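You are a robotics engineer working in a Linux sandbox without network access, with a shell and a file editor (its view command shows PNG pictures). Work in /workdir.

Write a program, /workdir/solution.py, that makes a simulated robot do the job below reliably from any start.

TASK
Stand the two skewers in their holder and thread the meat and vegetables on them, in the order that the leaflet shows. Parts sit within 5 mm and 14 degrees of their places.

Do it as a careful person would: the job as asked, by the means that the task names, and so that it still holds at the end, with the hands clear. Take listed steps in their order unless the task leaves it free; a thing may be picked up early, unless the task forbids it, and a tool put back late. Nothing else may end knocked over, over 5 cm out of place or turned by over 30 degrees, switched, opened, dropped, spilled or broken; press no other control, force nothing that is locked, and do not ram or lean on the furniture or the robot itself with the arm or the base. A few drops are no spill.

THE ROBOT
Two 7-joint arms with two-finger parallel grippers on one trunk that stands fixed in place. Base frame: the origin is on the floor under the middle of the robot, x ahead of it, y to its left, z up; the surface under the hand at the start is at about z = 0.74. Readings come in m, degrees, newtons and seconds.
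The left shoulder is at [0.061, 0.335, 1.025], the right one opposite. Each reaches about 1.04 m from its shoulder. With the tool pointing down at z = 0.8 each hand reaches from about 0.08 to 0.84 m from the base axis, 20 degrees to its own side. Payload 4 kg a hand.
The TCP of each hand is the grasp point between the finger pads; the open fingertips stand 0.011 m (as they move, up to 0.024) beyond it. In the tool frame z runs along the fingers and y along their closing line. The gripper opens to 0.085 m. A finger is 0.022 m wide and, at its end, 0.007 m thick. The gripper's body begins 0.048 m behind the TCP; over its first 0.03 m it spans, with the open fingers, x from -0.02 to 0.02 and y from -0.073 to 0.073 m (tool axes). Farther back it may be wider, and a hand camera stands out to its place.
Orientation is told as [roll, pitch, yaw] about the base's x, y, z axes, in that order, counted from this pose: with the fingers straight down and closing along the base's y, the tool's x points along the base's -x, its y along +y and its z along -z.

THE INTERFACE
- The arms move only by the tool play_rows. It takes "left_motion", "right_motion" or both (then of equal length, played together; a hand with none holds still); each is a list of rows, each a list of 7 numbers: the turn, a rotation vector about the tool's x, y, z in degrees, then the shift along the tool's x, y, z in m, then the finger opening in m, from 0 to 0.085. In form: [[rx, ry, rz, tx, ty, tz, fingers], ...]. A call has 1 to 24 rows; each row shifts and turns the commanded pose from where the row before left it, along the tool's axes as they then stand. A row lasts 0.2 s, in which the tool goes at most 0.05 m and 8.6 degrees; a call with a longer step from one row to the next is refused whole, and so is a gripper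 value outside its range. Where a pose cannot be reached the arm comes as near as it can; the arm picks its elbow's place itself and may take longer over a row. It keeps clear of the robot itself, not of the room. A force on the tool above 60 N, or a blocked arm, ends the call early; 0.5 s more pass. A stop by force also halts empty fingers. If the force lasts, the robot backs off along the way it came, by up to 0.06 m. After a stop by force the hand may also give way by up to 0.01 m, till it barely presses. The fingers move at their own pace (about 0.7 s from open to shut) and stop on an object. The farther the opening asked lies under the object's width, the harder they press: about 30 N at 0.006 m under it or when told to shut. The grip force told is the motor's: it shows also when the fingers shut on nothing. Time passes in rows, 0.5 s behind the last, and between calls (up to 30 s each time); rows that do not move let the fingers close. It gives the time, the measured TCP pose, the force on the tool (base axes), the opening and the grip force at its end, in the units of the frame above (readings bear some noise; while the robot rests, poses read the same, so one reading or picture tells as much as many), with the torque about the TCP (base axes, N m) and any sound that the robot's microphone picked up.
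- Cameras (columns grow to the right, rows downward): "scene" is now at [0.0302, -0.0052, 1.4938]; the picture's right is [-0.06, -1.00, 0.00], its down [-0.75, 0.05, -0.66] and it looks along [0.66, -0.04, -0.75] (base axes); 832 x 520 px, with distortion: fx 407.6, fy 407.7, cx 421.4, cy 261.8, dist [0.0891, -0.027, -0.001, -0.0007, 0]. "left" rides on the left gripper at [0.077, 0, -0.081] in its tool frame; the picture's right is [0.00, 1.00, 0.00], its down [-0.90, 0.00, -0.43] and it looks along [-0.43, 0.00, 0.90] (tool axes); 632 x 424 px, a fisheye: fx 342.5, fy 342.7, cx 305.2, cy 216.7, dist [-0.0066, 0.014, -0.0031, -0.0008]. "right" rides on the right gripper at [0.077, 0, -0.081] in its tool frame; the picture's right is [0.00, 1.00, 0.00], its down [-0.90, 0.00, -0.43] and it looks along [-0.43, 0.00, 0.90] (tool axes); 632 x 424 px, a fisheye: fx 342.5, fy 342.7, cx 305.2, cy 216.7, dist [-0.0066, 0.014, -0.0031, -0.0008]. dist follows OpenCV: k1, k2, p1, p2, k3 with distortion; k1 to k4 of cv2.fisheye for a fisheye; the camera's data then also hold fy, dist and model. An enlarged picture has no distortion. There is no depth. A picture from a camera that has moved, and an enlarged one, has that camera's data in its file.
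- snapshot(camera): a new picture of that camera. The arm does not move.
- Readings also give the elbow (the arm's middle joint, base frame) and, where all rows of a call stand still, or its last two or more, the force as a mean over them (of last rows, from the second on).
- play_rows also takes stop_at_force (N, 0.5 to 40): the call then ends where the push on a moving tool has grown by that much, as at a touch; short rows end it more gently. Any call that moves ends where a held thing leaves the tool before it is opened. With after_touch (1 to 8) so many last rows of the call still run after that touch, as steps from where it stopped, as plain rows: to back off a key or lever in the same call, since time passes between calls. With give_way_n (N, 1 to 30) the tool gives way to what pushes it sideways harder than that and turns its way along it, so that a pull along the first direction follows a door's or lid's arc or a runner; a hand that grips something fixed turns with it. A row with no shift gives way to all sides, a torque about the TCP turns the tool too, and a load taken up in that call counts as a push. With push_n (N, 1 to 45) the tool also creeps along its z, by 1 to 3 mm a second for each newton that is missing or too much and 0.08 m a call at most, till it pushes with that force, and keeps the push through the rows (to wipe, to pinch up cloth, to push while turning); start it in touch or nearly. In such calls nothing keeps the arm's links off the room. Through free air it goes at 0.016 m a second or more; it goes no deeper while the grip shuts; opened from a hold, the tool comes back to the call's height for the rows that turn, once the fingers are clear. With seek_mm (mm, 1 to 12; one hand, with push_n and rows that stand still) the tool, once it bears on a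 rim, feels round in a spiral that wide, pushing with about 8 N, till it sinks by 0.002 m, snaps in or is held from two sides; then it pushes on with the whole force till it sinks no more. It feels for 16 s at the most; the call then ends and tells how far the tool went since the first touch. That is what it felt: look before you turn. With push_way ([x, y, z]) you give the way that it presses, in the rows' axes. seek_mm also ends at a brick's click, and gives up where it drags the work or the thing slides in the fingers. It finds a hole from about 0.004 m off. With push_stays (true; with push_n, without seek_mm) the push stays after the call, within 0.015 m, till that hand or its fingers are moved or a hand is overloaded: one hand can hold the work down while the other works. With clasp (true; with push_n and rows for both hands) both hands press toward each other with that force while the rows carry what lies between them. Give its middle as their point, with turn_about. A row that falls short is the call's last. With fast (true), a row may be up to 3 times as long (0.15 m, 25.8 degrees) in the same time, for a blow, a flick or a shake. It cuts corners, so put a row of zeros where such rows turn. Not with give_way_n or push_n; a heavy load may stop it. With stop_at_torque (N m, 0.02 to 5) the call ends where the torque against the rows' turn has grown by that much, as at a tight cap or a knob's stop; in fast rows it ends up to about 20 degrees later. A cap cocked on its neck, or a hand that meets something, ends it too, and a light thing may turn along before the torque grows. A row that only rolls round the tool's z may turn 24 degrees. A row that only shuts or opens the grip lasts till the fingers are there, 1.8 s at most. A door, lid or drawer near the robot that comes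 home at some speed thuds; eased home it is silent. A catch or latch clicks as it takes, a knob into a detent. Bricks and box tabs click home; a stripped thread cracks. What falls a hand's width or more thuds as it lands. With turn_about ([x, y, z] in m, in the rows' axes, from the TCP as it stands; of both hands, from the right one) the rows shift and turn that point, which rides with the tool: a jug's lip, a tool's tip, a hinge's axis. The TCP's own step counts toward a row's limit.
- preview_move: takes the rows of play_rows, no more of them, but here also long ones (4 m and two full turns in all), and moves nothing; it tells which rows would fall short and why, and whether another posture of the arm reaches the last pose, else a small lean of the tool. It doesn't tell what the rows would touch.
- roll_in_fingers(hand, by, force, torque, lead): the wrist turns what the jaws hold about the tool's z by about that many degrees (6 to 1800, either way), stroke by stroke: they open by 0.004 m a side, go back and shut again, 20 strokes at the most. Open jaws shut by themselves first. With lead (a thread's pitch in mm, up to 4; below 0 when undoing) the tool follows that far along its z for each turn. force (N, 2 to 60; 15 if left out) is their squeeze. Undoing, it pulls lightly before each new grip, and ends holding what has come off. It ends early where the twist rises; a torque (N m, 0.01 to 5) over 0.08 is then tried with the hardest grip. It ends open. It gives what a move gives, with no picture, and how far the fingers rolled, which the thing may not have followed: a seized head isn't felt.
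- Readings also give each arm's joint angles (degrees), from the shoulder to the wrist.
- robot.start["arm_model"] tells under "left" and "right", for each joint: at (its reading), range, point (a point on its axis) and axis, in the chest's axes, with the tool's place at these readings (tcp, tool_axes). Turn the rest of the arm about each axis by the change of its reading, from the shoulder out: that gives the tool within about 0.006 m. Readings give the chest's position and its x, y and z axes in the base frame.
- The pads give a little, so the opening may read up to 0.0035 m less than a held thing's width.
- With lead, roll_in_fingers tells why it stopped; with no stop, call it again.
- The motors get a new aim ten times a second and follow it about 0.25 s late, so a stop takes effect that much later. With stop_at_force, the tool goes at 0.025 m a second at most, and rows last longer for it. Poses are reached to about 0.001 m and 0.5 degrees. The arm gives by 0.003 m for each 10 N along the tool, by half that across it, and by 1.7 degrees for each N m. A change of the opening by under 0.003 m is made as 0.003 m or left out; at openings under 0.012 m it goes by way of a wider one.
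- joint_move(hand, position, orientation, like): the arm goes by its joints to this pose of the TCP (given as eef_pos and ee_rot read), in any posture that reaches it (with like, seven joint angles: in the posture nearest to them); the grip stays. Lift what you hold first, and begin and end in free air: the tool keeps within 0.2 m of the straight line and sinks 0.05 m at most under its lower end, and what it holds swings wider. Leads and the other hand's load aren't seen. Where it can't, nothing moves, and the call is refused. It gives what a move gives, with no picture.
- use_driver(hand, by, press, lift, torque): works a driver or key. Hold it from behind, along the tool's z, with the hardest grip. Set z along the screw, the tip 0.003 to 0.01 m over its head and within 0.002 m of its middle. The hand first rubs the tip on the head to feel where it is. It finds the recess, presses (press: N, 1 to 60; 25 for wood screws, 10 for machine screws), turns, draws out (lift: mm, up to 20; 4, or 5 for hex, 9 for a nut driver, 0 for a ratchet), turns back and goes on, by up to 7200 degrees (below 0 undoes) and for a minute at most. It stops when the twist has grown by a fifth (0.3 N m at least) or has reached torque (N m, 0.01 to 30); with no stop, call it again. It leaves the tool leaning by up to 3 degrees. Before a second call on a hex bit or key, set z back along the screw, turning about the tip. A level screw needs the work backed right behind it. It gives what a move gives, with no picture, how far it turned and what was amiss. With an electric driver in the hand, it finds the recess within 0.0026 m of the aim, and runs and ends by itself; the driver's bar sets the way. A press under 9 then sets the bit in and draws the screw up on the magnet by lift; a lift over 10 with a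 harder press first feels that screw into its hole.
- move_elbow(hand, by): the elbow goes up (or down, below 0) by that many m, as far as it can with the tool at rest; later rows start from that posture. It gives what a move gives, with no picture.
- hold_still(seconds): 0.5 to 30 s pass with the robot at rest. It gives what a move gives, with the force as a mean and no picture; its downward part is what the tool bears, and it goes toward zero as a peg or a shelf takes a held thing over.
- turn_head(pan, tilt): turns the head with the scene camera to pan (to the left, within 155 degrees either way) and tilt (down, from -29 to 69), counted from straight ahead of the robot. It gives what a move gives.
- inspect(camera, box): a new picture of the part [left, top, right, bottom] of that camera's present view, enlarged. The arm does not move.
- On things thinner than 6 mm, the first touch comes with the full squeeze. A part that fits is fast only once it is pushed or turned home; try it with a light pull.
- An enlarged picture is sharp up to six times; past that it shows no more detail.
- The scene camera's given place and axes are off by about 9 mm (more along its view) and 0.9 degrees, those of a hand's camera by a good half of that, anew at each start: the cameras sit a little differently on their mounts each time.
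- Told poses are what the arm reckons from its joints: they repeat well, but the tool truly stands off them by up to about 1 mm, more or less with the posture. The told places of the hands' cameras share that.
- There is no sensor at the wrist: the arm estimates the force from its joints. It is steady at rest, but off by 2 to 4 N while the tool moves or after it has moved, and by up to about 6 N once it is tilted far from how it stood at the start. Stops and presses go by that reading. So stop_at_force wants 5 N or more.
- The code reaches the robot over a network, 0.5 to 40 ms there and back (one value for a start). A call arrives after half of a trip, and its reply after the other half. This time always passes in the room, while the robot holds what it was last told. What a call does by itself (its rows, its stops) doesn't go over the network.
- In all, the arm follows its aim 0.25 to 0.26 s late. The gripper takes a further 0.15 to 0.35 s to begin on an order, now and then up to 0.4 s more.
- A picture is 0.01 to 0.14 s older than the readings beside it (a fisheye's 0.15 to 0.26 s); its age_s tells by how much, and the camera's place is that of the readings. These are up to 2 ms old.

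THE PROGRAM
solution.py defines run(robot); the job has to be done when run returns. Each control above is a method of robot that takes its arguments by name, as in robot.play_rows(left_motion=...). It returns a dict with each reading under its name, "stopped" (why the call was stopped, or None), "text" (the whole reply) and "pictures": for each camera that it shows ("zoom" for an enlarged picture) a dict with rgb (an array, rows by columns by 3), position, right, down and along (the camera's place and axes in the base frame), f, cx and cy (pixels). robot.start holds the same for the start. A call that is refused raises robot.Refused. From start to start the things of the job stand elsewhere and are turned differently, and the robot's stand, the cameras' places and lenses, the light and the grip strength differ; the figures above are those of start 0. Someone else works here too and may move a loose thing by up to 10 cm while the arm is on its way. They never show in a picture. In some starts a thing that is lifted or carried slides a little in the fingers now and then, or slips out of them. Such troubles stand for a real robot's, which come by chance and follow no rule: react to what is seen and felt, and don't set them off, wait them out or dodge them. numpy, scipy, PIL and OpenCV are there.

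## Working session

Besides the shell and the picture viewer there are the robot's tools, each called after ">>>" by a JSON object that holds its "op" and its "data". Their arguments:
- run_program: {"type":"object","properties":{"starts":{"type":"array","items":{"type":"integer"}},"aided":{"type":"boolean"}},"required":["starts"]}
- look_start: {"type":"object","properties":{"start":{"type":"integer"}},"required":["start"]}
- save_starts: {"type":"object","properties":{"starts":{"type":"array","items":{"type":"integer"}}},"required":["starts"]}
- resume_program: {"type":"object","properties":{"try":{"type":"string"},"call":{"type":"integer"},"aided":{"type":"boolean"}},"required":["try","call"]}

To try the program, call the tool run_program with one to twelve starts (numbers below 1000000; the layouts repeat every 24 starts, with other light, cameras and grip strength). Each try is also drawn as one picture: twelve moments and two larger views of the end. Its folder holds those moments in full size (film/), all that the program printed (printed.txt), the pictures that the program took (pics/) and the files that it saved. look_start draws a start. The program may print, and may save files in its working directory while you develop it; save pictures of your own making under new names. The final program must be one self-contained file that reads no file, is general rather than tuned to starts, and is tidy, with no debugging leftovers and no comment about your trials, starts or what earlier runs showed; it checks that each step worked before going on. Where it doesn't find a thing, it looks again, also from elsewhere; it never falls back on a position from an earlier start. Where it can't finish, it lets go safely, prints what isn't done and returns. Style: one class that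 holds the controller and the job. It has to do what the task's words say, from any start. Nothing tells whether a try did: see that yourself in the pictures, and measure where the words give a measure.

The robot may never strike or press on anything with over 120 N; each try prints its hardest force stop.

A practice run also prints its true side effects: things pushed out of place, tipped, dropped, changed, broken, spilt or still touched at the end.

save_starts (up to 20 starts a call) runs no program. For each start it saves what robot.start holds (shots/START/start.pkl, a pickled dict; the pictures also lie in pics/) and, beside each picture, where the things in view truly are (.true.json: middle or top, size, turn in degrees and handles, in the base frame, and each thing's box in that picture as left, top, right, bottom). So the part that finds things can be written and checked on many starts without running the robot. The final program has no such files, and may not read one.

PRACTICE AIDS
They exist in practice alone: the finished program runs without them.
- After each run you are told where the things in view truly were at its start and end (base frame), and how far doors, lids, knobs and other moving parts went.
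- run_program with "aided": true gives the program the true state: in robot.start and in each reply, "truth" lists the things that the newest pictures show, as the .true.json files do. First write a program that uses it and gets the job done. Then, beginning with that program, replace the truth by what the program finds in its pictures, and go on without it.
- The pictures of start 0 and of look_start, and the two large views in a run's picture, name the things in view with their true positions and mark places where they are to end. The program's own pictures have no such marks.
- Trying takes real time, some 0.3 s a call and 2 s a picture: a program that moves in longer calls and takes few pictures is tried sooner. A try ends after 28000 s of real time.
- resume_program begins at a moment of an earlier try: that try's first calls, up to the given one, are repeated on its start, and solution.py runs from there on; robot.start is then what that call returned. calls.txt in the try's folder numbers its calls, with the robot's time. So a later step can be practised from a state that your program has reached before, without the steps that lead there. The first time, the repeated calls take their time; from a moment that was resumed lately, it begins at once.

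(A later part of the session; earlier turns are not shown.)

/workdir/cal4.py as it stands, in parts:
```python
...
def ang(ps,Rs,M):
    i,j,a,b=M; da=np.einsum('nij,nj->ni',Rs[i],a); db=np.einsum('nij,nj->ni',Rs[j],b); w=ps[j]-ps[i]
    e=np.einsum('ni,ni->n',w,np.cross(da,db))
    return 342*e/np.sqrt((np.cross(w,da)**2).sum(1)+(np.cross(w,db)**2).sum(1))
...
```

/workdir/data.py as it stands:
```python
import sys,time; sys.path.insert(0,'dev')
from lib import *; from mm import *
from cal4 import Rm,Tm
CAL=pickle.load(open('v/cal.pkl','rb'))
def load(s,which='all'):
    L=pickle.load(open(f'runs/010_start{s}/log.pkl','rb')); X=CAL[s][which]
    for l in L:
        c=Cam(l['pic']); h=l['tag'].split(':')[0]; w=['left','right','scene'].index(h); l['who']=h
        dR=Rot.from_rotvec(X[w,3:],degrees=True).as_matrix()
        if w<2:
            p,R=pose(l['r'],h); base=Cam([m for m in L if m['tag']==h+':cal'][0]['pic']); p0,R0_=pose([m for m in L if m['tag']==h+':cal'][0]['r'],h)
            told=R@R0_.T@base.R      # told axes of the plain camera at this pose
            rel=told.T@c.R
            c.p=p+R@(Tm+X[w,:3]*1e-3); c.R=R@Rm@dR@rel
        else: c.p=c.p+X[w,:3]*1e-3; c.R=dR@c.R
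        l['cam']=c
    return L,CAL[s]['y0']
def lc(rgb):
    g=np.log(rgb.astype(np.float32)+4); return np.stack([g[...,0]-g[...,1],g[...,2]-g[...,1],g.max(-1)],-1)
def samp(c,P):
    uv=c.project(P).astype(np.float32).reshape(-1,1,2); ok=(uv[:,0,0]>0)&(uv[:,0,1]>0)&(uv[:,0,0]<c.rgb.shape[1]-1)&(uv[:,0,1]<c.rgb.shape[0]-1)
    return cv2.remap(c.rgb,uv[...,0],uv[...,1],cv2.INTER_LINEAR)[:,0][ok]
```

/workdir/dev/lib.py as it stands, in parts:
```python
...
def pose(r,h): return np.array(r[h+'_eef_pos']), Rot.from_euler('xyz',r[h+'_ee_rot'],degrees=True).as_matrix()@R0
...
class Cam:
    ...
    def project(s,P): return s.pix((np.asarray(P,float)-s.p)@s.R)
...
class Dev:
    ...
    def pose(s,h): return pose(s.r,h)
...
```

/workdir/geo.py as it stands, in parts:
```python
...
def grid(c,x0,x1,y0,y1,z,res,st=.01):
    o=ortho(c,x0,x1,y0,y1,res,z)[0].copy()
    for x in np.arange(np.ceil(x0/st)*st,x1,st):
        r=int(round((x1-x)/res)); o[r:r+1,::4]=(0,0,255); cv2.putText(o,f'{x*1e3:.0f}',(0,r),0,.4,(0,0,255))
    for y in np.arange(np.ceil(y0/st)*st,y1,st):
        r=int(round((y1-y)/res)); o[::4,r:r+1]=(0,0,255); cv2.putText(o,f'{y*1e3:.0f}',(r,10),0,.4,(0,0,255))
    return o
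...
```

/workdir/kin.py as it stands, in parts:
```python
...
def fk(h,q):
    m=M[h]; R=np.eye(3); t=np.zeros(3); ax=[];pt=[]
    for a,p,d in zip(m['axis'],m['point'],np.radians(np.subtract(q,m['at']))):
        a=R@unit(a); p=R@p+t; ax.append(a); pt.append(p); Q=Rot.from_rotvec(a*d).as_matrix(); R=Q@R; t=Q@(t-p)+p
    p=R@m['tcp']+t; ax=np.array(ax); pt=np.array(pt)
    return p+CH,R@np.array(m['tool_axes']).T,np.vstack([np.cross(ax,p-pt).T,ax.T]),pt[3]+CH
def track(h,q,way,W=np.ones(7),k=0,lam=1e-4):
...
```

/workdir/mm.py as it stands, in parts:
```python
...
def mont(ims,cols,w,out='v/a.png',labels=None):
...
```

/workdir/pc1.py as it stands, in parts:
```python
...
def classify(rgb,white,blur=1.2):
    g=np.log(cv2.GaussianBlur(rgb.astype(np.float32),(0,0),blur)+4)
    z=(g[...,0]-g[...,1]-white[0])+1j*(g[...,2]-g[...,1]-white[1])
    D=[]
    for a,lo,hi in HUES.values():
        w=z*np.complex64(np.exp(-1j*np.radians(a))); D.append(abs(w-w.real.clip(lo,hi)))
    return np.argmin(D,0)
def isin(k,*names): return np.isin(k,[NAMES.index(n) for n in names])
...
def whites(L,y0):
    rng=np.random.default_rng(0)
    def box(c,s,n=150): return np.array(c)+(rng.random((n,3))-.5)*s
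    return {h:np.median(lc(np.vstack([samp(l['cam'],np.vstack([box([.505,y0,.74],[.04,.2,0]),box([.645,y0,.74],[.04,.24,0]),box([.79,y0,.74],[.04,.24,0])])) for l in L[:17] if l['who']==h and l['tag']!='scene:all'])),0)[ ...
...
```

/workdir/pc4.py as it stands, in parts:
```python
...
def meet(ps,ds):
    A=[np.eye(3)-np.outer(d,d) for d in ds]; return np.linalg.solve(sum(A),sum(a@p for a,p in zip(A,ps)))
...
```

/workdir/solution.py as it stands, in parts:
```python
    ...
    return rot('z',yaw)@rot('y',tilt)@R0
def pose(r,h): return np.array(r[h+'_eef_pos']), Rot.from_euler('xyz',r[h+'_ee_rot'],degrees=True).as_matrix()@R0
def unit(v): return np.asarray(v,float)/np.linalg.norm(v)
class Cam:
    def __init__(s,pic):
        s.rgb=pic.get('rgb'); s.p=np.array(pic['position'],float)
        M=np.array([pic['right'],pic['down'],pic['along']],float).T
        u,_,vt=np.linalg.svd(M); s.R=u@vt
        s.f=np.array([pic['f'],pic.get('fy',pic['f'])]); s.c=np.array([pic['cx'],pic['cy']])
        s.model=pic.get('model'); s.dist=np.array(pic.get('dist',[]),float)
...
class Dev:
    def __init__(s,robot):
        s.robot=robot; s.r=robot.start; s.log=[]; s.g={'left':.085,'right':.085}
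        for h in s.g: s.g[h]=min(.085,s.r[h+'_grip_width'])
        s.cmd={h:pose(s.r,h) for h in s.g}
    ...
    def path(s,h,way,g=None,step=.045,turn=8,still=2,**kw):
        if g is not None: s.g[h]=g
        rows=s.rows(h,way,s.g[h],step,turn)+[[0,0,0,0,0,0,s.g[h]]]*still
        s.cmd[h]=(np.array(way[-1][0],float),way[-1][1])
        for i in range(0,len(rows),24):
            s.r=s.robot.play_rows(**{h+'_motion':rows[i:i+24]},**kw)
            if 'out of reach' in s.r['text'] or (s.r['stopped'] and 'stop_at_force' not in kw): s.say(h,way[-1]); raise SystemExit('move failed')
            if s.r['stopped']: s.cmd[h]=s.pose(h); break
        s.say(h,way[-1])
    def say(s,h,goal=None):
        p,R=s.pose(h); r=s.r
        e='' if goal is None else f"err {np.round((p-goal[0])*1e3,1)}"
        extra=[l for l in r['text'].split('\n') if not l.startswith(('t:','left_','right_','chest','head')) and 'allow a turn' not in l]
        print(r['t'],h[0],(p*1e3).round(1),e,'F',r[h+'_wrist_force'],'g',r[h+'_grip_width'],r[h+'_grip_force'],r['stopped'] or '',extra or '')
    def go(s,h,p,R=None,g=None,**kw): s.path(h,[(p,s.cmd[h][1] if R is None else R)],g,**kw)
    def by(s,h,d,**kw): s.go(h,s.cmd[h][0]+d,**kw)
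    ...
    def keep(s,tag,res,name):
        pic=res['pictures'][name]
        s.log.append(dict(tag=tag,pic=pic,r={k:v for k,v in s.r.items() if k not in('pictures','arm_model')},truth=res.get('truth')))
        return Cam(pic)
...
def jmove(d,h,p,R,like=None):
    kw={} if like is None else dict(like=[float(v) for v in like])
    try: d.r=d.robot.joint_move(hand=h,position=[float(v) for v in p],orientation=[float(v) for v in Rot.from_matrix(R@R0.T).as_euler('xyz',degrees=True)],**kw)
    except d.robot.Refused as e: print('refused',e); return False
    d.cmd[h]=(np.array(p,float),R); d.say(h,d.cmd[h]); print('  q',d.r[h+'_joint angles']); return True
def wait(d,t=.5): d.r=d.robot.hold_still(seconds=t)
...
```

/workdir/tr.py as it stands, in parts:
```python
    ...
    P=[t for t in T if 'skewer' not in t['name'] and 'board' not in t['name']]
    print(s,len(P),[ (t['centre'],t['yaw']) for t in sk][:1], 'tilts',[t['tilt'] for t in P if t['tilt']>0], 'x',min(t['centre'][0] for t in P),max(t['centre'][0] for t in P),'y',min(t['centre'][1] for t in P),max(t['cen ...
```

View /workdir/v/a.png

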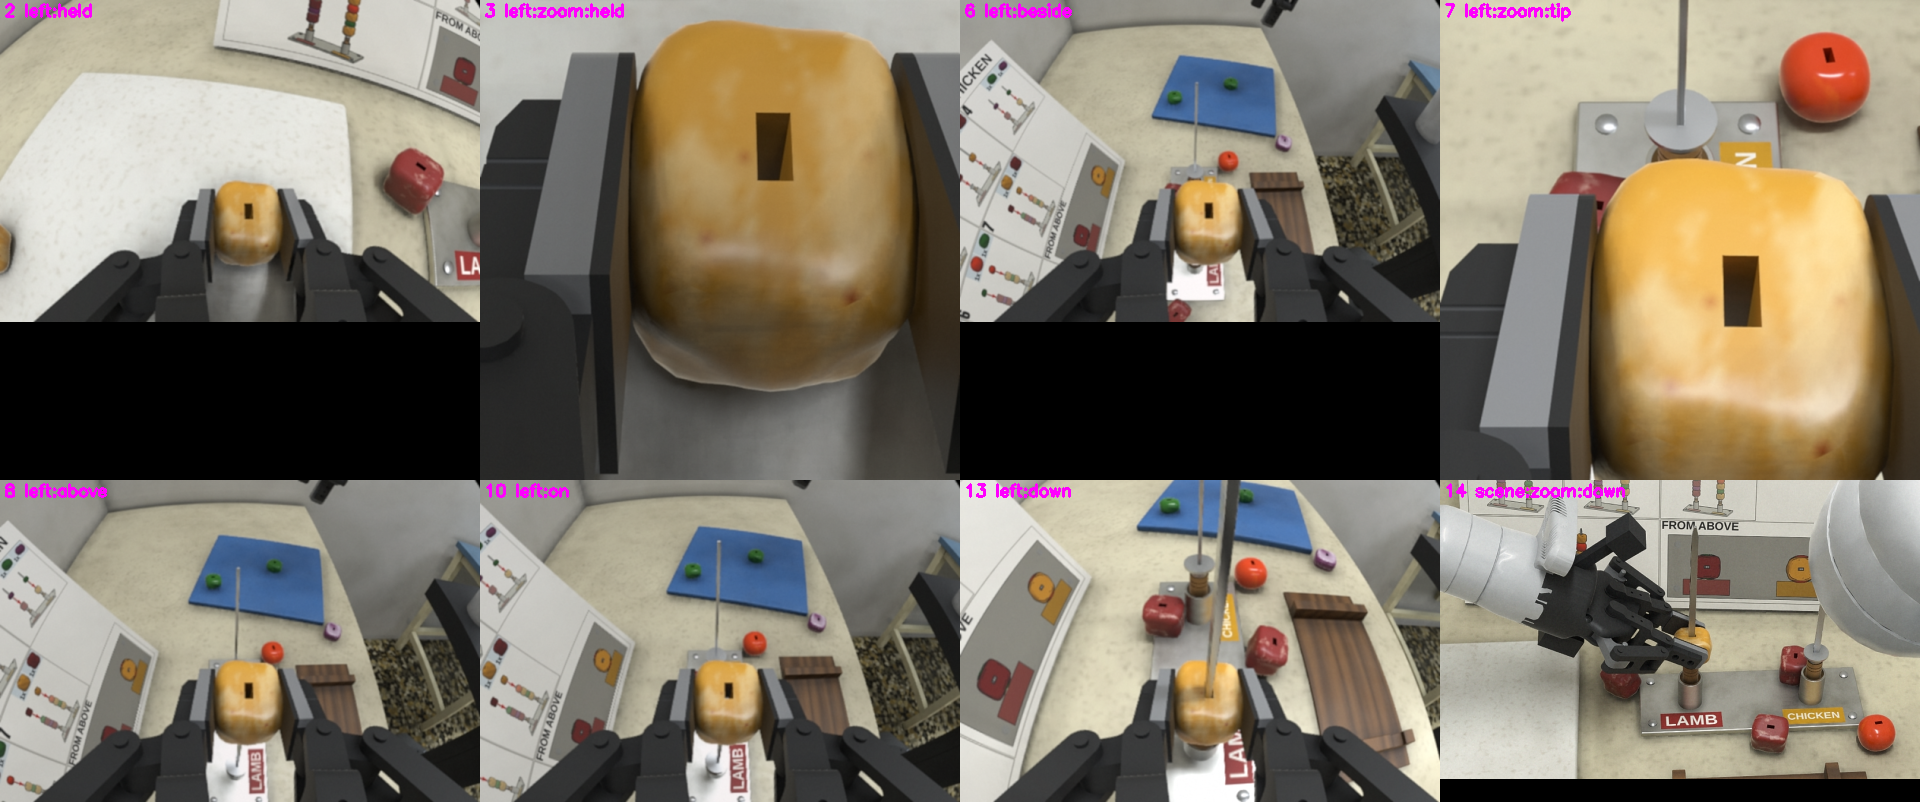

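```bash
cd /workdir && cat > sv1.py <<'EOF'
from pc1 import *
PAL=np.array([(230,230,230),(190,180,140),(0,0,255),(90,50,20),(255,128,0),(255,255,0),(0,255,255),(150,0,0),(255,0,0),(0,160,0),(255,0,255),(0,0,0)],np.uint8)
ims=[]
for s in (1,7,19,21):
    L,y0=load(s); W=whites(L,y0)
    X,Y=np.meshgrid(np.arange(.98,.44,-.002),np.arange(y0+.55,y0-.55,-.002),indexing='ij'); P=np.stack([X,Y,X*0+.76],-1)
    K=np.full(X.shape,11)
    for l in L[13:17]:
        c=l['cam']; k=classify(c.rgb,W['scene']).astype(np.uint8); uv=c.project(P).astype(np.float32)
        o=cv2.remap(k,uv[...,0],uv[...,1],cv2.INTER_NEAREST,borderValue=11); K=np.where(o<11,o,K)
    ims.append(PAL[K])
mont(ims,2,900)
EOF
python3 sv1.py
```

```text
(no output)
```

View /workdir/v/a.png

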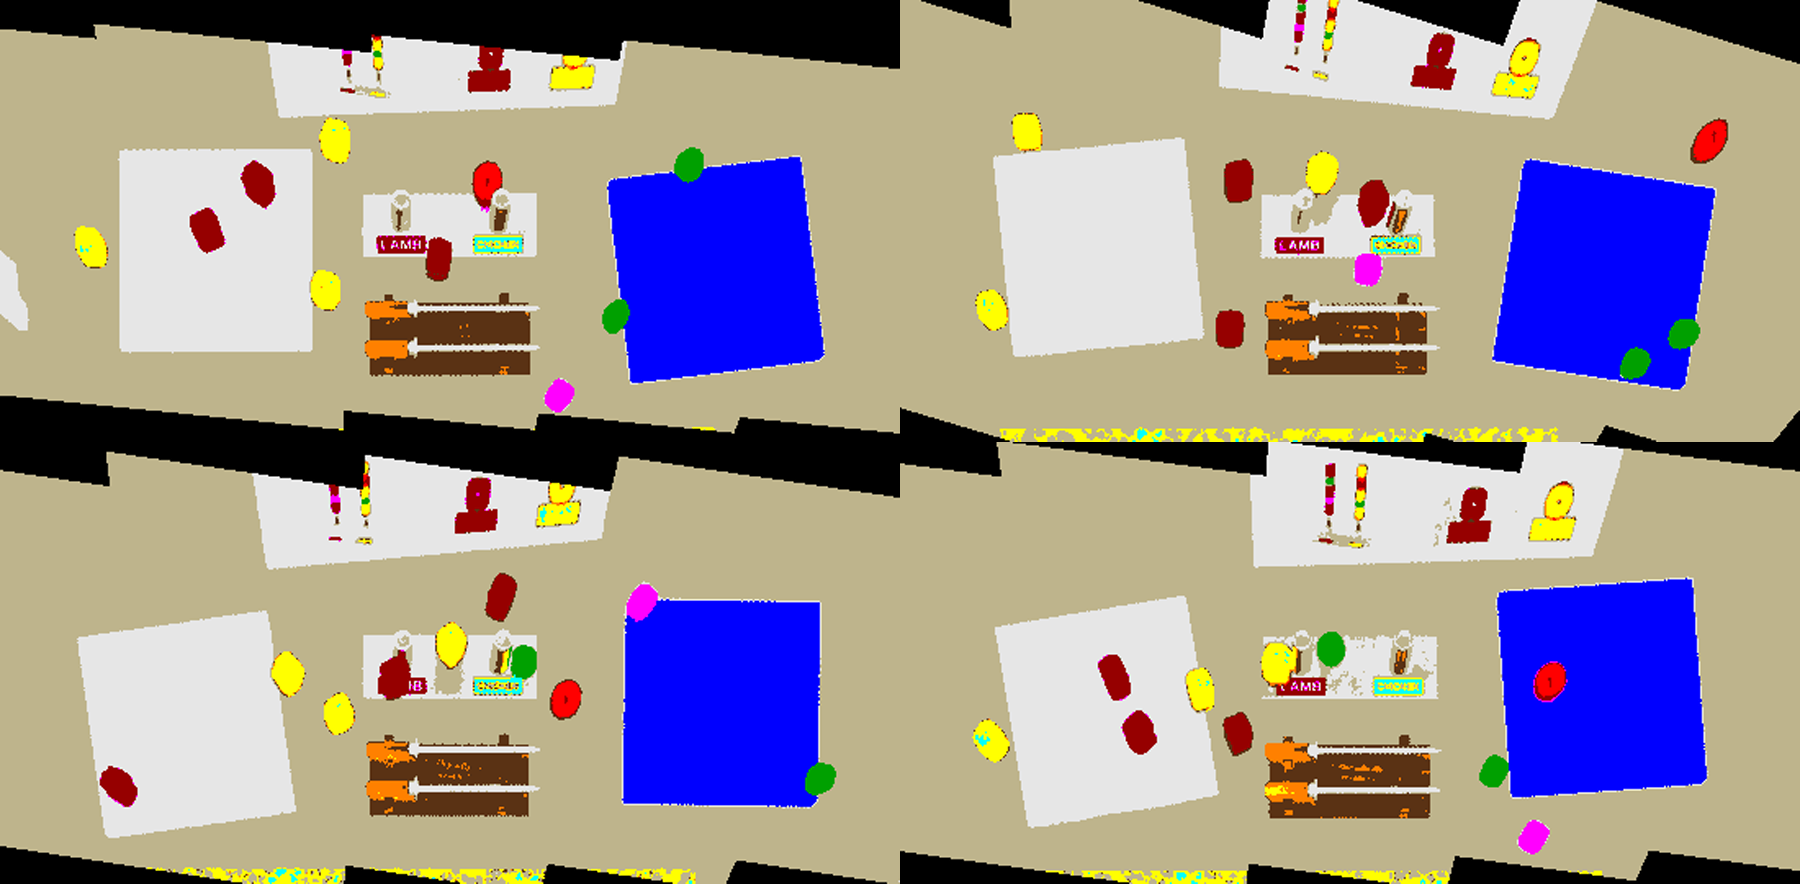

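```bash
cd /workdir && cat > so1.py <<'EOF'
from data import *
def patch(c,xy,z,n=110,res=.0002):
    g=np.arange(-n,n+1)*res; X,Y=np.meshgrid(xy[0]+g,xy[1]+g,indexing='ij'); uv=c.project(np.stack([X,Y,X*0+z],-1)).astype(np.float32)
    return cv2.remap(c.rgb,uv[...,0],uv[...,1],cv2.INTER_CUBIC,borderMode=cv2.BORDER_REPLICATE)
def edge2(o):
    g=cv2.GaussianBlur(np.log(o.mean(2,dtype=np.float32)+8),(0,0),1); a,b=np.gradient(g); z=a+1j*b
    return z*z/(abs(z)**1.5+1e-4)
from scipy.signal import fftconvolve
def ring(rs,n=65):
    g=np.arange(-n,n+1)*.2; Z=g[:,None]+1j*g[None]; return sum(np.exp(-((abs(Z)-r)/.25)**2)/r for r in rs)*np.exp(-2j*np.angle(Z))
ims=[]
for s in (1,2,4,7,19,20,21):
    L,y0=load(s); C=[l['cam'] for l in L[:12]]; out=[]
    for sg in (1,-1):
        xy=np.array([.72,y0+sg*.06]); best=[]
        for z in np.arange(.778,.7845,.001):
            E=sum(edge2(patch(c,xy,z)) for c in C); S=fftconvolve(E,ring([8.,11.5]),'valid').real
            best.append((round(S.max(),1),round(z,3),(np.array(np.unravel_index(S.argmax(),S.shape))-45)*.2))
        b=max(best,key=lambda b:b[0]); out.append((b[1],b[2].round(1).tolist(),best[3][2].round(1).tolist(),float(b[0])))
        if s in(4,20):
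            xy=xy+b[2]/1e3; E=sum(edge2(patch(c,xy,b[1])) for c in C)
            print([(float(r),round(float((E[45:-45,45:-45]*ring([r])).sum().real),1)) for r in np.arange(7,12.6,.25)])
            ims.append(np.mean([patch(c,xy,b[1]) for c in C],0).astype(np.uint8))
    print(s,out)
L,y0=load(4)
def grid(c,x0,x1,y0,y1,z,res=.00025,st=.01):
    X,Y=np.meshgrid(np.arange(x1,x0,-res),np.arange(y1,y0,-res),indexing='ij'); uv=c.project(np.stack([X,Y,X*0+z],-1)).astype(np.float32)
    o=cv2.remap(c.rgb,uv[...,0],uv[...,1],cv2.INTER_CUBIC)
    for x in np.arange(np.ceil(x0/st)*st,x1,st):
        r=int(round((x1-x)/res)); o[r:r+1,::6]=(0,0,255); cv2.putText(o,f'{x*1e3:.0f}',(0,r),0,.4,(0,0,255))
    for y in np.arange(np.ceil(y0/st)*st,y1,st):
        r=int(round((y1-y)/res)); o[::6,r:r+1]=(0,0,255); cv2.putText(o,f'{(y+.1)*1e3:.0f}',(r,10),0,.4,(0,0,255))
    return o
a=[grid(L[k]['cam'],.52,.64,y0-.12,y0+.12,z) for k,z in((3,.745),(9,.745),(3,.761),(9,.761))]
mont(a+[np.hstack(ims)],2,900)
EOF
python3 so1.py
```

```text
1 [(np.float64(0.778), [-0.2, 0.6], [-2.6, 0.2], 207.8), (np.float64(0.778), [0.2, 0.8], [-1.8, 1.2], 204.6)]
2 [(np.float64(0.778), [-0.8, 0.2], [-3.0, -0.4], 217.1), (np.float64(0.778), [-0.4, 0.4], [-2.4, 1.4], 216.3)]
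[(7.0, 136.4), (7.25, 149.8), (7.5, 157.2), (7.75, 160.7), (8.0, 155.4), (8.25, 139.8), (8.5, 118.6), (8.75, 96.0), (9.0, 74.6), (9.25, 57.1), (9.5, 47.7), (9.75, 46.7), (10.0, 51.5), (10.25, 59.0), (10.5, 65.9), (10.75, 69.8), (11.0, 70.0), (11.25, 65.8), (11.5, 56.7), (11.75, 46.4), (12.0, 38.8), (12.25, 34.6), (12.5, 33.3)]
[(7.0, 150.0), (7.25, 181.1), (7.5, 196.1), (7.75, 198.3), (8.0, 190.1), (8.25, 173.9), (8.5, 150.4), (8.75, 123.6), (9.0, 99.9), (9.25, 83.2), (9.5, 72.9), (9.75, 66.6), (10.0, 62.5), (10.25, 62.1), (10.5, 65.9), (10.75, 69.9), (11.0, 71.2), (11.25, 69.1), (11.5, 63.4), (11.75, 55.3), (12.0, 46.4), (12.25, 40.2), (12.5, 38.9)]
4 [(np.float64(0.779), [-0.8, -0.2], [-2.2, -0.6], 212.1), (np.float64(0.778), [0.0, 0.4], [-2.0, 1.2], 253.5)]
7 [(np.float64(0.778), [-1.8, 0.0], [-4.0, -0.4], 189.9), (np.float64(0.778), [-1.8, 0.8], [-3.8, 1.8], 237.4)]
19 [(np.float64(0.78), [-1.0, -1.0], [-2.0, -1.4], 213.3), (np.float64(0.779), [-0.8, -0.6], [-2.2, 0.0], 268.3)]
[(7.0, 164.9), (7.25, 179.5), (7.5, 188.3), (7.75, 186.9), (8.0, 174.3), (8.25, 156.0), (8.5, 136.6), (8.75, 117.9), (9.0, 100.2), (9.25, 83.1), (9.5, 68.5), (9.75, 58.6), (10.0, 54.8), (10.25, 56.6), (10.5, 61.4), (10.75, 66.7), (11.0, 69.1), (11.25, 67.6), (11.5, 62.4), (11.75, 53.7), (12.0, 43.6), (12.25, 36.4), (12.5, 32.3)]
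[(7.0, 138.3), (7.25, 145.3), (7.5, 144.6), (7.75, 140.9), (8.0, 134.1), (8.25, 121.5), (8.5, 105.1), (8.75, 89.3), (9.0, 75.3), (9.25, 61.9), (9.5, 51.4), (9.75, 45.8), (10.0, 44.9), (10.25, 48.2), (10.5, 53.3), (10.75, 57.0), (11.0, 57.9), (11.25, 55.6), (11.5, 50.4), (11.75, 44.0), (12.0, 38.4), (12.25, 33.7), (12.5, 29.0)]
20 [(np.float64(0.778), [-0.6, -0.4], [-2.8, -1.0], 236.6), (np.float64(0.779), [-1.0, 0.2], [-2.4, 0.2], 184.5)]
21 [(np.float64(0.778), [0.6, -0.4], [-1.4, -0.8], 245.1), (np.float64(0.778), [0.2, -1.0], [-1.6, 0.0], 225.2)]
```

View /workdir/v/a.png

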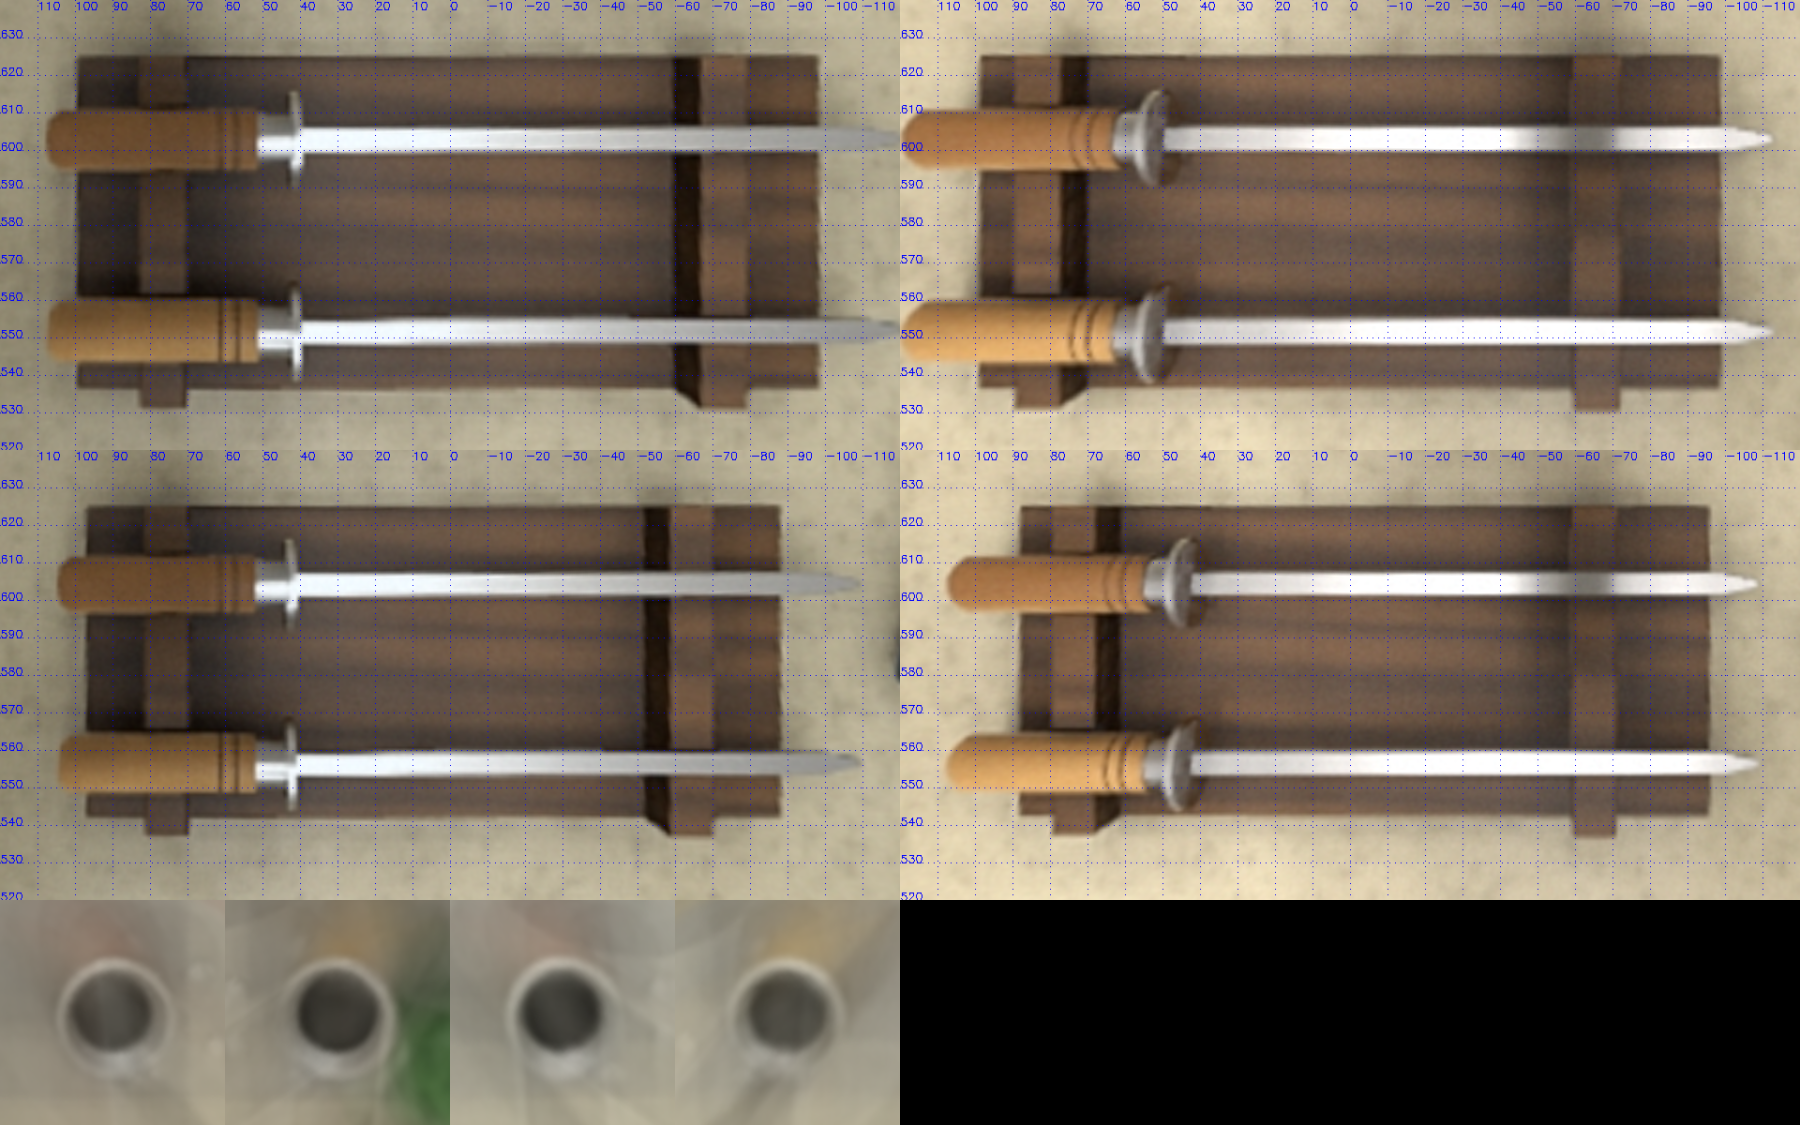

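```bash
cd /workdir && cat > g1.py <<'EOF'
from data import *
L=log(6); l=L[14]; c=Cam(l['pic']); p,R=pose(l['r'],'left')
# ortho onto the tool's x-z plane
Z,X=np.meshgrid(np.arange(-.24,.05,.0003),np.arange(.13,-.09,-.0003)); P=p+X[...,None]*R[:,0]+Z[...,None]*R[:,2]
uv=c.project(P).astype(np.float32); o=cv2.remap(c.rgb,uv[...,0],uv[...,1],cv2.INTER_CUBIC); o=(255*(o/255.)**.6).astype(np.uint8)
for x in np.arange(-.08,.13,.02):
    r=int((.13-x)/.0003); o[r,::5]=(255,0,0); cv2.putText(o,f'{x*1e3:.0f}',(0,r),0,.45,(255,0,0))
for z in np.arange(-.22,.05,.02):
    r=int((z+.24)/.0003); o[::5,r]=(255,0,0); cv2.putText(o,f'{z*1e3:.0f}',(r,12),0,.45,(255,0,0))
cv2.imwrite('v/a.png',o[:,:,::-1])
EOF
python3 g1.py
```

```text
(no output)
```

View /workdir/v/a.png

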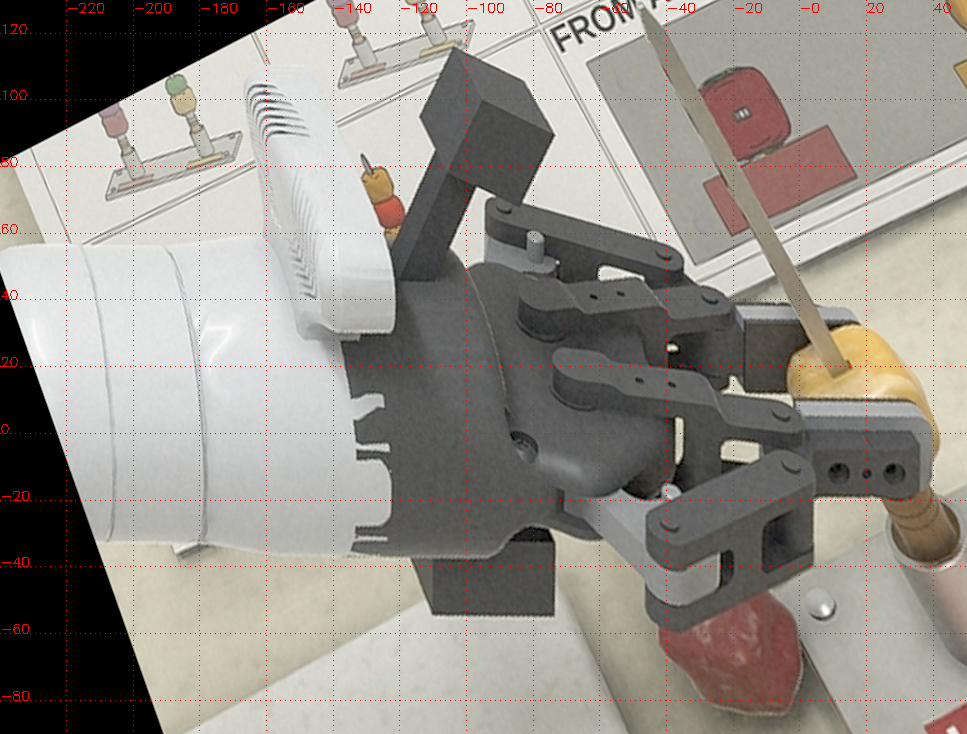

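```bash
cd /workdir && cat > g2.py <<'EOF'
from data import *
ims=[]
for s,h in ((4,'left'),(4,'right'),(21,'left'),(1,'right')):
    L,y0=load(s); l=L[12]; c=l['cam']; p,R=pose(l['r'],h)
    u,v=c.project(p-R[:,2]*.08); im=cv2.getRectSubPix(c.rgb,(170,170),(float(u),float(v))); ims.append((255*(im/255.)**.6).astype(np.uint8))
L=log(6); ims.append((255*(L[9]['pic']['rgb']/255.)**.6).astype(np.uint8))
L=log(5); print([(i,l['tag']) for i,l in enumerate(L)])
for l in L:
    if l['tag'].startswith('scene'): ims.append((255*(l['pic']['rgb']/255.)**.6).astype(np.uint8))
mont(ims[:8],4,470)
EOF
python3 g2.py
```

```text
[(0, 'right:over'), (1, 'right:held'), (2, 'right:lifted'), (3, 'right:above'), (4, 'scene:zoom:above'), (5, 'right:in'), (6, 'scene:zoom:in'), (7, 'right:left'), (8, 'right:over'), (9, 'right:held'), (10, 'right:lifted'), (11, 'right:above'), (12, 'scene:zoom:above'), (13, 'right:in'), (14, 'scene:zoom:in'), (15, 'right:left'), (16, 'scene:zoom:both')]
```

View /workdir/v/a.png

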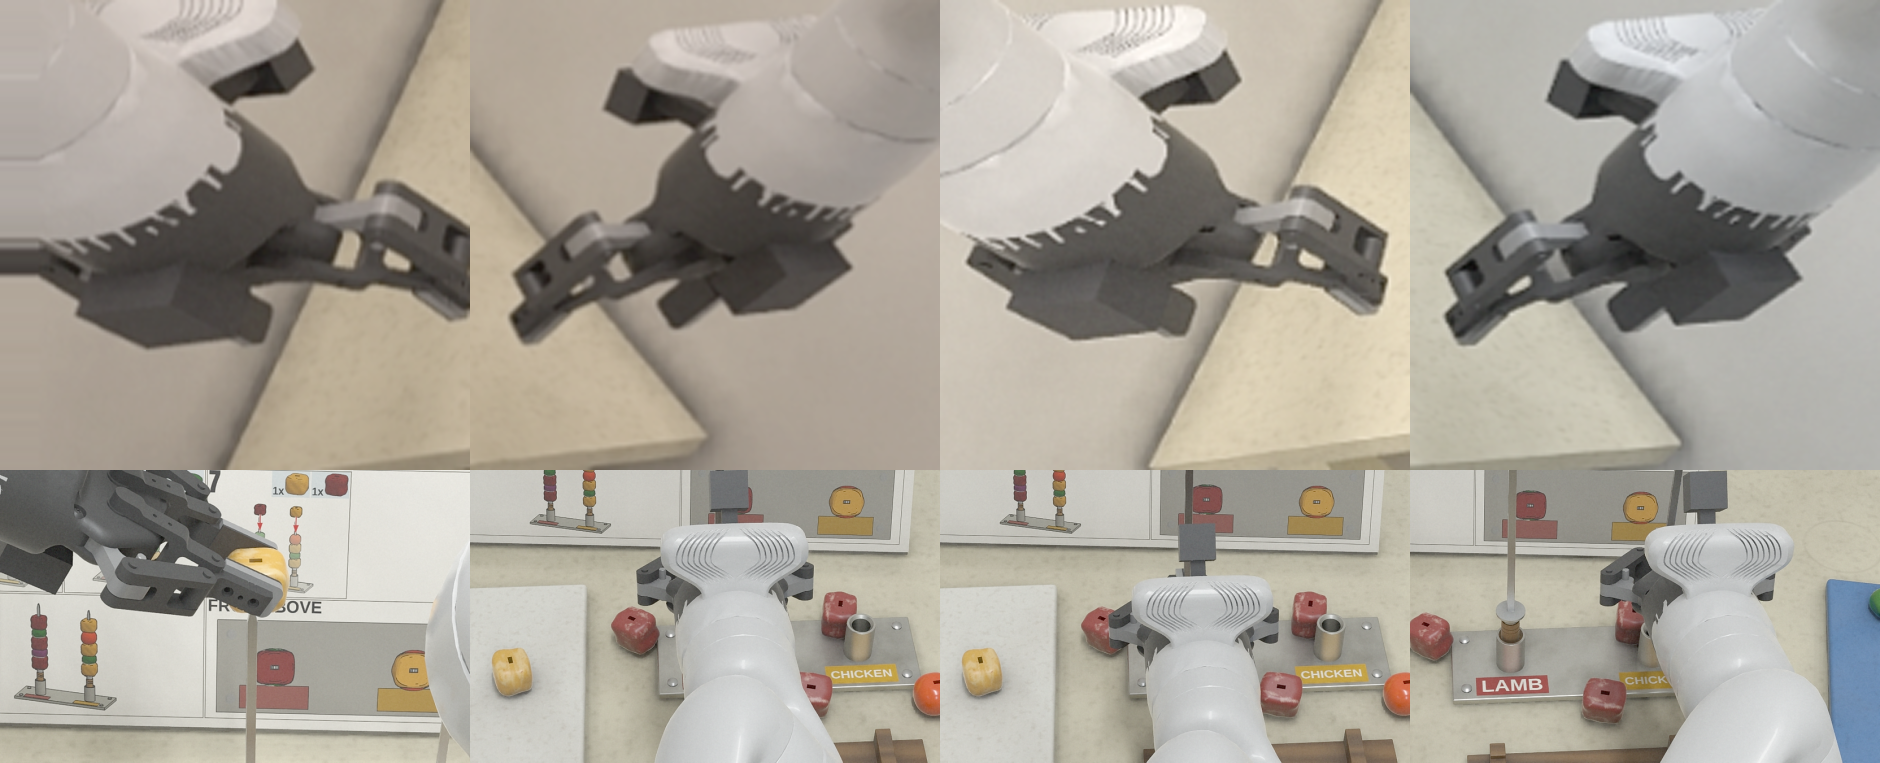

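```bash
mkdir -p /workdir/src && cd /workdir && cat > src/core.py <<'EOF'
"""Stands the two skewers in their holder and threads the food on them, layer by layer.

Lengths are in metres and angles in degrees. A pose is [x, y, z, yaw, roll, tilt]: at yaw 180 the
hand's camera faces away from the robot, and a positive tilt leans the fingers to the camera's side.
"""
from itertools import product
from types import SimpleNamespace

import cv2
import numpy as np
from scipy.optimize import least_squares
from scipy.signal import fftconvolve
from scipy.spatial.transform import Rotation

# The leaflet's order, from the guard up. Each hand serves the skewer on its own side.
RECIPE = {'left': ('lamb', 'onion', 'lamb', 'pepper', 'lamb'),
          'right': ('chicken', 'pepper', 'chicken', 'tomato', 'chicken')}
SIDE = {'left': 1, 'right': -1}
OTHER = {'left': 'right', 'right': 'left'}

# Food: half sizes (along the slot, across it, along the hole) and the roundness of the outline.
FOOD = {'lamb': (np.array([.0170, .0148, .0140]), 1.26),
        'chicken': (np.array([.0175, .0152, .0135]), 1.37),
        'pepper': (np.array([.0154, .0161, .0100]), 1.55),
        'onion': (np.array([.0163, .0152, .0090]), 1.40),
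        'tomato': (np.array([.0170, .0170, .0145]), 1.70)}
SLOT = np.array([.00345, .00166])

# Colours as stretches of log chroma round white: direction, least and greatest strength.
COLOURS = {'plain': (0, 0, .02), 'table': (-76, .11, .17), 'blue': (134, .4, .8),
           'rest': (-45, .28, .36), 'handle': (-56, .40, .55), 'chicken': (-66, .42, 1.),
           'yellow': (-76, .8, 1.5), 'lamb': (-2, .35, 1.3), 'tomato': (-29, .85, 1.5),
           'pepper': (-129, .35, 1.4), 'onion': (43, .17, 1.2)}
SHADED = {'lamb': 'rest', 'tomato': 'lamb', 'chicken': 'handle', 'handle': 'chicken'}
WHITE_FROM_TABLE = np.array([-.03, .12])
UNSEEN = 255

# Heights, and sizes of the holder and the skewers.
TABLE = .74
REST, PLATE, BOARD, BARS, RIM = TABLE + .004, TABLE + .006, TABLE + .012, TABLE + .022, TABLE + .041
SOCKET_OFFSET = .06
HANDLE, HANDLE_RADIUS, GUARD, GRIP_AT, LENGTH = .052, .0075, .061, .085, .214
BLADE_WIDE, BLADE_THIN = .006, .0025
TIP = PLATE + LENGTH
WALL = .71

# The robot.
SHOULDER = {hand: np.array([.061, .335 * side, 1.025]) for hand, side in SIDE.items()}
UPPER_ARM, FOREARM, WRIST = .42, .314, .3095
CAMERA_PLACE = np.array([.0775, 0, -.081])
CAMERA_LEAN = 25.5
OPEN = .085
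PAD = .011
THREAD_TILT = 60
HOVER = .045

# The map of the table.
CELL = .002
MAP_ORIGIN = np.array([.36, -.9])
MAP = np.stack(np.meshgrid(np.arange(340), np.arange(900), indexing='ij'), -1) * CELL + MAP_ORIGIN

UP = np.array([0., 0, 1])
DOWN_AXES = np.diag([-1., 1, -1])


def unit(vector):
    return vector / np.linalg.norm(vector)


def spin(axis, degrees):
    return cv2.Rodrigues(np.radians(degrees) * np.asarray(axis, float))[0]


def bearing(vector):
    return np.degrees(np.arctan2(vector[1], vector[0]))


def angle(a, b):
    return np.degrees(np.arccos(np.clip(unit(a) @ unit(b), -1, 1)))


def near_turn(degrees, centre):
    return centre + (degrees - centre + 180) % 360 - 180


def axes(pose):
    """The tool's axes at a pose, as columns."""
    return spin(UP, pose[3]) @ spin((1, 0, 0), pose[4]) @ spin((0, 1, 0), pose[5]) @ DOWN_AXES


def make_pose(position, tool_axes, near_yaw):
    yaw, roll, tilt = Rotation.from_matrix(tool_axes @ DOWN_AXES).as_euler('ZXY', degrees=True)
    return np.r_[position, near_turn(yaw, near_yaw), roll, tilt]


def shifted(pose, shift):
    return np.r_[pose[:3] + shift, pose[3:]]


def subdivide(way, length, degrees):
    poses = [way[0]]
    for a, b in zip(way, way[1:]):
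        count = int(max(np.linalg.norm((b - a)[:3]) / length, np.linalg.norm((b - a)[3:]) / degrees)) + 1
        poses += list(np.linspace(a, b, count + 1)[1:])
    return poses


def fingertip(width):
    """How far the fingertips stand beyond the TCP at an opening."""
    return np.sqrt(.05715 ** 2 - (width / 2 - .005) ** 2) - .0324


def lattice(low, high, spacing):
    lines = [np.linspace(a, b, int(np.ceil((b - a) / spacing)) + 1) for a, b in zip(low, high)]
    return np.stack(np.meshgrid(*lines), -1).reshape(-1, len(lines))


def gripper(opening, closed=None):
    """Points all over the hand, in the tool's frame, as it shuts from one opening to another."""
    inner, outer = (closed or opening) / 2, opening / 2
    tip = fingertip(2 * inner)
    half = np.vstack([lattice((-PAD, inner, tip - .012), (PAD, outer + .008, tip), .0045),
                      lattice((-PAD, inner, tip - .04), (PAD, outer + .014, tip - .018), .0075),
                      lattice((-.019, inner, tip - .052), (.019, outer + .026, tip - .04), .013),
                      lattice((-.02, 0, -.08), (.02, .063 + outer / 4, -.04), .02),
                      lattice((-.038, 0, -.14), (.038, .04, -.08), .026),
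                      lattice((-.053, 0, -.125), (-.053, .02, -.085), .02),
                      lattice((.066, 0, -.115), (.098, .016, -.073), .022),
                      lattice((.035, 0, -.17), (.088, .048, -.135), .027),
                      lattice((-.05, 0, -.36), (.05, .05, -.17), .034)])
    return np.vstack([half, half * (1, -1, 1)])


def extent(kind, directions):
    """How far a piece reaches from its middle along directions given in its own frame."""
    half, power = FOOD[kind]
    return (np.abs(directions * half) ** power).sum(-1) ** (1 / power)


def crossing(origins, directions):
    """The point nearest to several rays."""
    across = [np.eye(3) - np.outer(d, d) for d in directions]
    return np.linalg.solve(sum(across), sum(a @ o for a, o in zip(across, origins)))


def project(view, points):
    local = (np.asarray(points) - view.place) @ view.axes
    x, y, z = np.moveaxis(local, -1, 0)
    if view.model == 'fisheye':
        radius = np.hypot(x, y) + 1e-12
        off = np.arctan2(radius, z)
        gain = off * np.polyval([*view.dist[::-1], 1], off ** 2) / radius
        x, y = x * gain, y * gain
    else:
        x, y = x / np.maximum(z, 1e-6), y / np.maximum(z, 1e-6)
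        if view.model:
            k1, k2, p1, p2, k3 = view.dist
            r2 = np.minimum(x * x + y * y, 2.5)
            gain = np.polyval([k3, k2, k1, 1], r2)
            x, y = (x * gain + 2 * p1 * x * y + p2 * (r2 + 2 * x * x),
                    y * gain + 2 * p2 * x * y + p1 * (r2 + 2 * y * y))
    return np.stack([x, y], -1) * view.focal + view.centre


def ray(view, pixel):
    """The line of sight through a pixel of an enlarged picture."""
    return view.axes @ unit(np.r_[(pixel - view.centre) / view.focal, 1])


def at_height(origin, direction, z):
    return origin + direction * (z - origin[2]) / direction[2]


def lifted(xy, z):
    return np.concatenate([xy, np.full(xy.shape[:-1] + (1,), z)], -1)


def sample(view, image, points, smooth=True, outside=0):
    """What a picture shows at a grid of points."""
    pixels = project(view, points).astype(np.float32)
    mode = cv2.INTER_LINEAR if smooth else cv2.INTER_NEAREST
    return cv2.remap(image, pixels[..., 0], pixels[..., 1], mode, borderValue=outside)


def chroma(rgb):
    logs = np.log(rgb + np.float32(4))
    return logs[..., (0, 2)] - logs[..., 1:2]


def classify(rgb, white):
    tint = chroma(cv2.GaussianBlur(rgb.astype(np.float32), (0, 0), 1.2)) - white.astype(np.float32)
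    tint = tint[..., 0] + 1j * tint[..., 1]
    distances = []
    for direction, least, most in COLOURS.values():
        along = tint * np.complex64(np.exp(-1j * np.radians(direction)))
        distances.append(np.abs(along - along.real.clip(least, most)))
    return np.argmin(distances, 0).astype(np.uint8)


def coloured(classes, *names):
    return np.isin(classes, [list(COLOURS).index(name) for name in names]).astype(np.uint8)


def disc(radius):
    size = 2 * max(1, round(radius)) + 1
    return cv2.getStructuringElement(cv2.MORPH_ELLIPSE, (size, size))


def opened(mask, radius):
    return cv2.morphologyEx(mask, cv2.MORPH_OPEN, disc(radius))


def closed(mask, radius):
    return cv2.morphologyEx(mask, cv2.MORPH_CLOSE, disc(radius))


def blobs(mask):
    """Outlines of a mask's regions, the largest first."""
    found = cv2.findContours(mask, cv2.RETR_EXTERNAL, cv2.CHAIN_APPROX_NONE)[0]
    return sorted((outline[:, 0] for outline in found), key=cv2.contourArea, reverse=True)


def filled(shape, outline):
    return cv2.fillConvexPoly(np.zeros(shape, np.uint8), cv2.convexHull(np.int32(np.round(outline))), 1)


def cells(xy):
    """Column and row of places on the map."""
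    return ((np.asarray(xy)[..., :2] - MAP_ORIGIN) / CELL)[..., ::-1]


def places(column_row):
    return np.asarray(column_row)[..., ::-1] * CELL + MAP_ORIGIN


def lookup(chart, points):
    index = np.rint(cells(points)).astype(int)
    return chart[index[..., 1].clip(0, chart.shape[0] - 1), index[..., 0].clip(0, chart.shape[1] - 1)]


def footprint(points, radius=0):
    """The map's cells within a radius of the hull of some places."""
    ring = radius * np.array([(np.cos(a), np.sin(a)) for a in np.arange(16) * np.pi / 8])
    corners = np.atleast_2d(points)[:, None, :2] + ring
    return filled(MAP.shape[:2], cells(corners.reshape(-1, 2))) > 0


def clearance(heights, pose, body):
    points = pose[:3] + body @ axes(pose).T
    return (points[:, 2] - lookup(heights, points)).min()


def tangents(view, outline, count, within=None):
    """Outward normals of planes through the camera that touch an outline, where it isn't cut off."""
    turns = np.arange(count) * 2 * np.pi / count
    directions = np.c_[np.cos(turns), np.sin(turns)]
    reach = (outline - view.centre) / view.focal @ directions.T
    normals = np.c_[directions, -reach.max(0) - .5 / view.focal[0]]
    normals = normals / np.linalg.norm(normals, axis=1)[:, None] @ view.axes.T
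    if within is None:
        return normals
    touch = outline[reach.argmax(0)]
    return normals[cv2.erode(within, disc(3), borderValue=0)[touch[:, 1], touch[:, 0]] > 0]


def gaps(planes, point):
    """Signed distances of a point from planes given as pairs of a camera's place and normals."""
    return np.concatenate([normals @ (point - place) for place, normals in planes])


def stripe(view, start, end, widths, span):
    """Looks for a thin bar near a line; gives its strength and the point at its middle."""
    middle = (start + end) / 2
    across = unit(np.cross(end - start, middle - view.place))
    step = .0001
    offsets = np.arange(-span - .005, span + .005, step)
    points = np.linspace(start, end, 40)[:, None] + offsets[:, None] * across
    strip = np.log(sample(view, view.rgb, points) + np.float32(8))
    edges = np.linalg.norm(np.gradient(cv2.GaussianBlur(strip, (0, 0), 2.2, sigmaY=2), axis=1), axis=2)
    best = (0, middle)
    for width in widths:
        count = round(width / step)
        scores = np.sqrt(np.sqrt(edges[:, count:] * edges[:, :-count])).mean(0)
        centres = (offsets[count:] + offsets[:-count]) / 2
        scores[np.abs(centres) > span] = 0
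        if scores.max() ** 2 / step / 1000 > best[0]:
            best = (scores.max() ** 2 / step / 1000, middle + centres[scores.argmax()] * across)
    return best


class Cook:
    """The robot's controller and the job. A step that fails raises RuntimeError and is tried anew."""

    def __init__(self, robot):
        self.robot = robot
        self.now = robot.start
        self.arms = robot.start['arm_model']
        self.chest = np.array(robot.start['chest position'])
        self.lenses = dict(robot.start['pictures'])
        leaning = spin((0, 1, 0), -CAMERA_LEAN) @ spin(UP, 90)
        self.mounts = {'left': (CAMERA_PLACE, leaning), 'right': (CAMERA_PLACE, leaning),
                       'scene': (np.zeros(3), np.eye(3))}
        self.whites = {}
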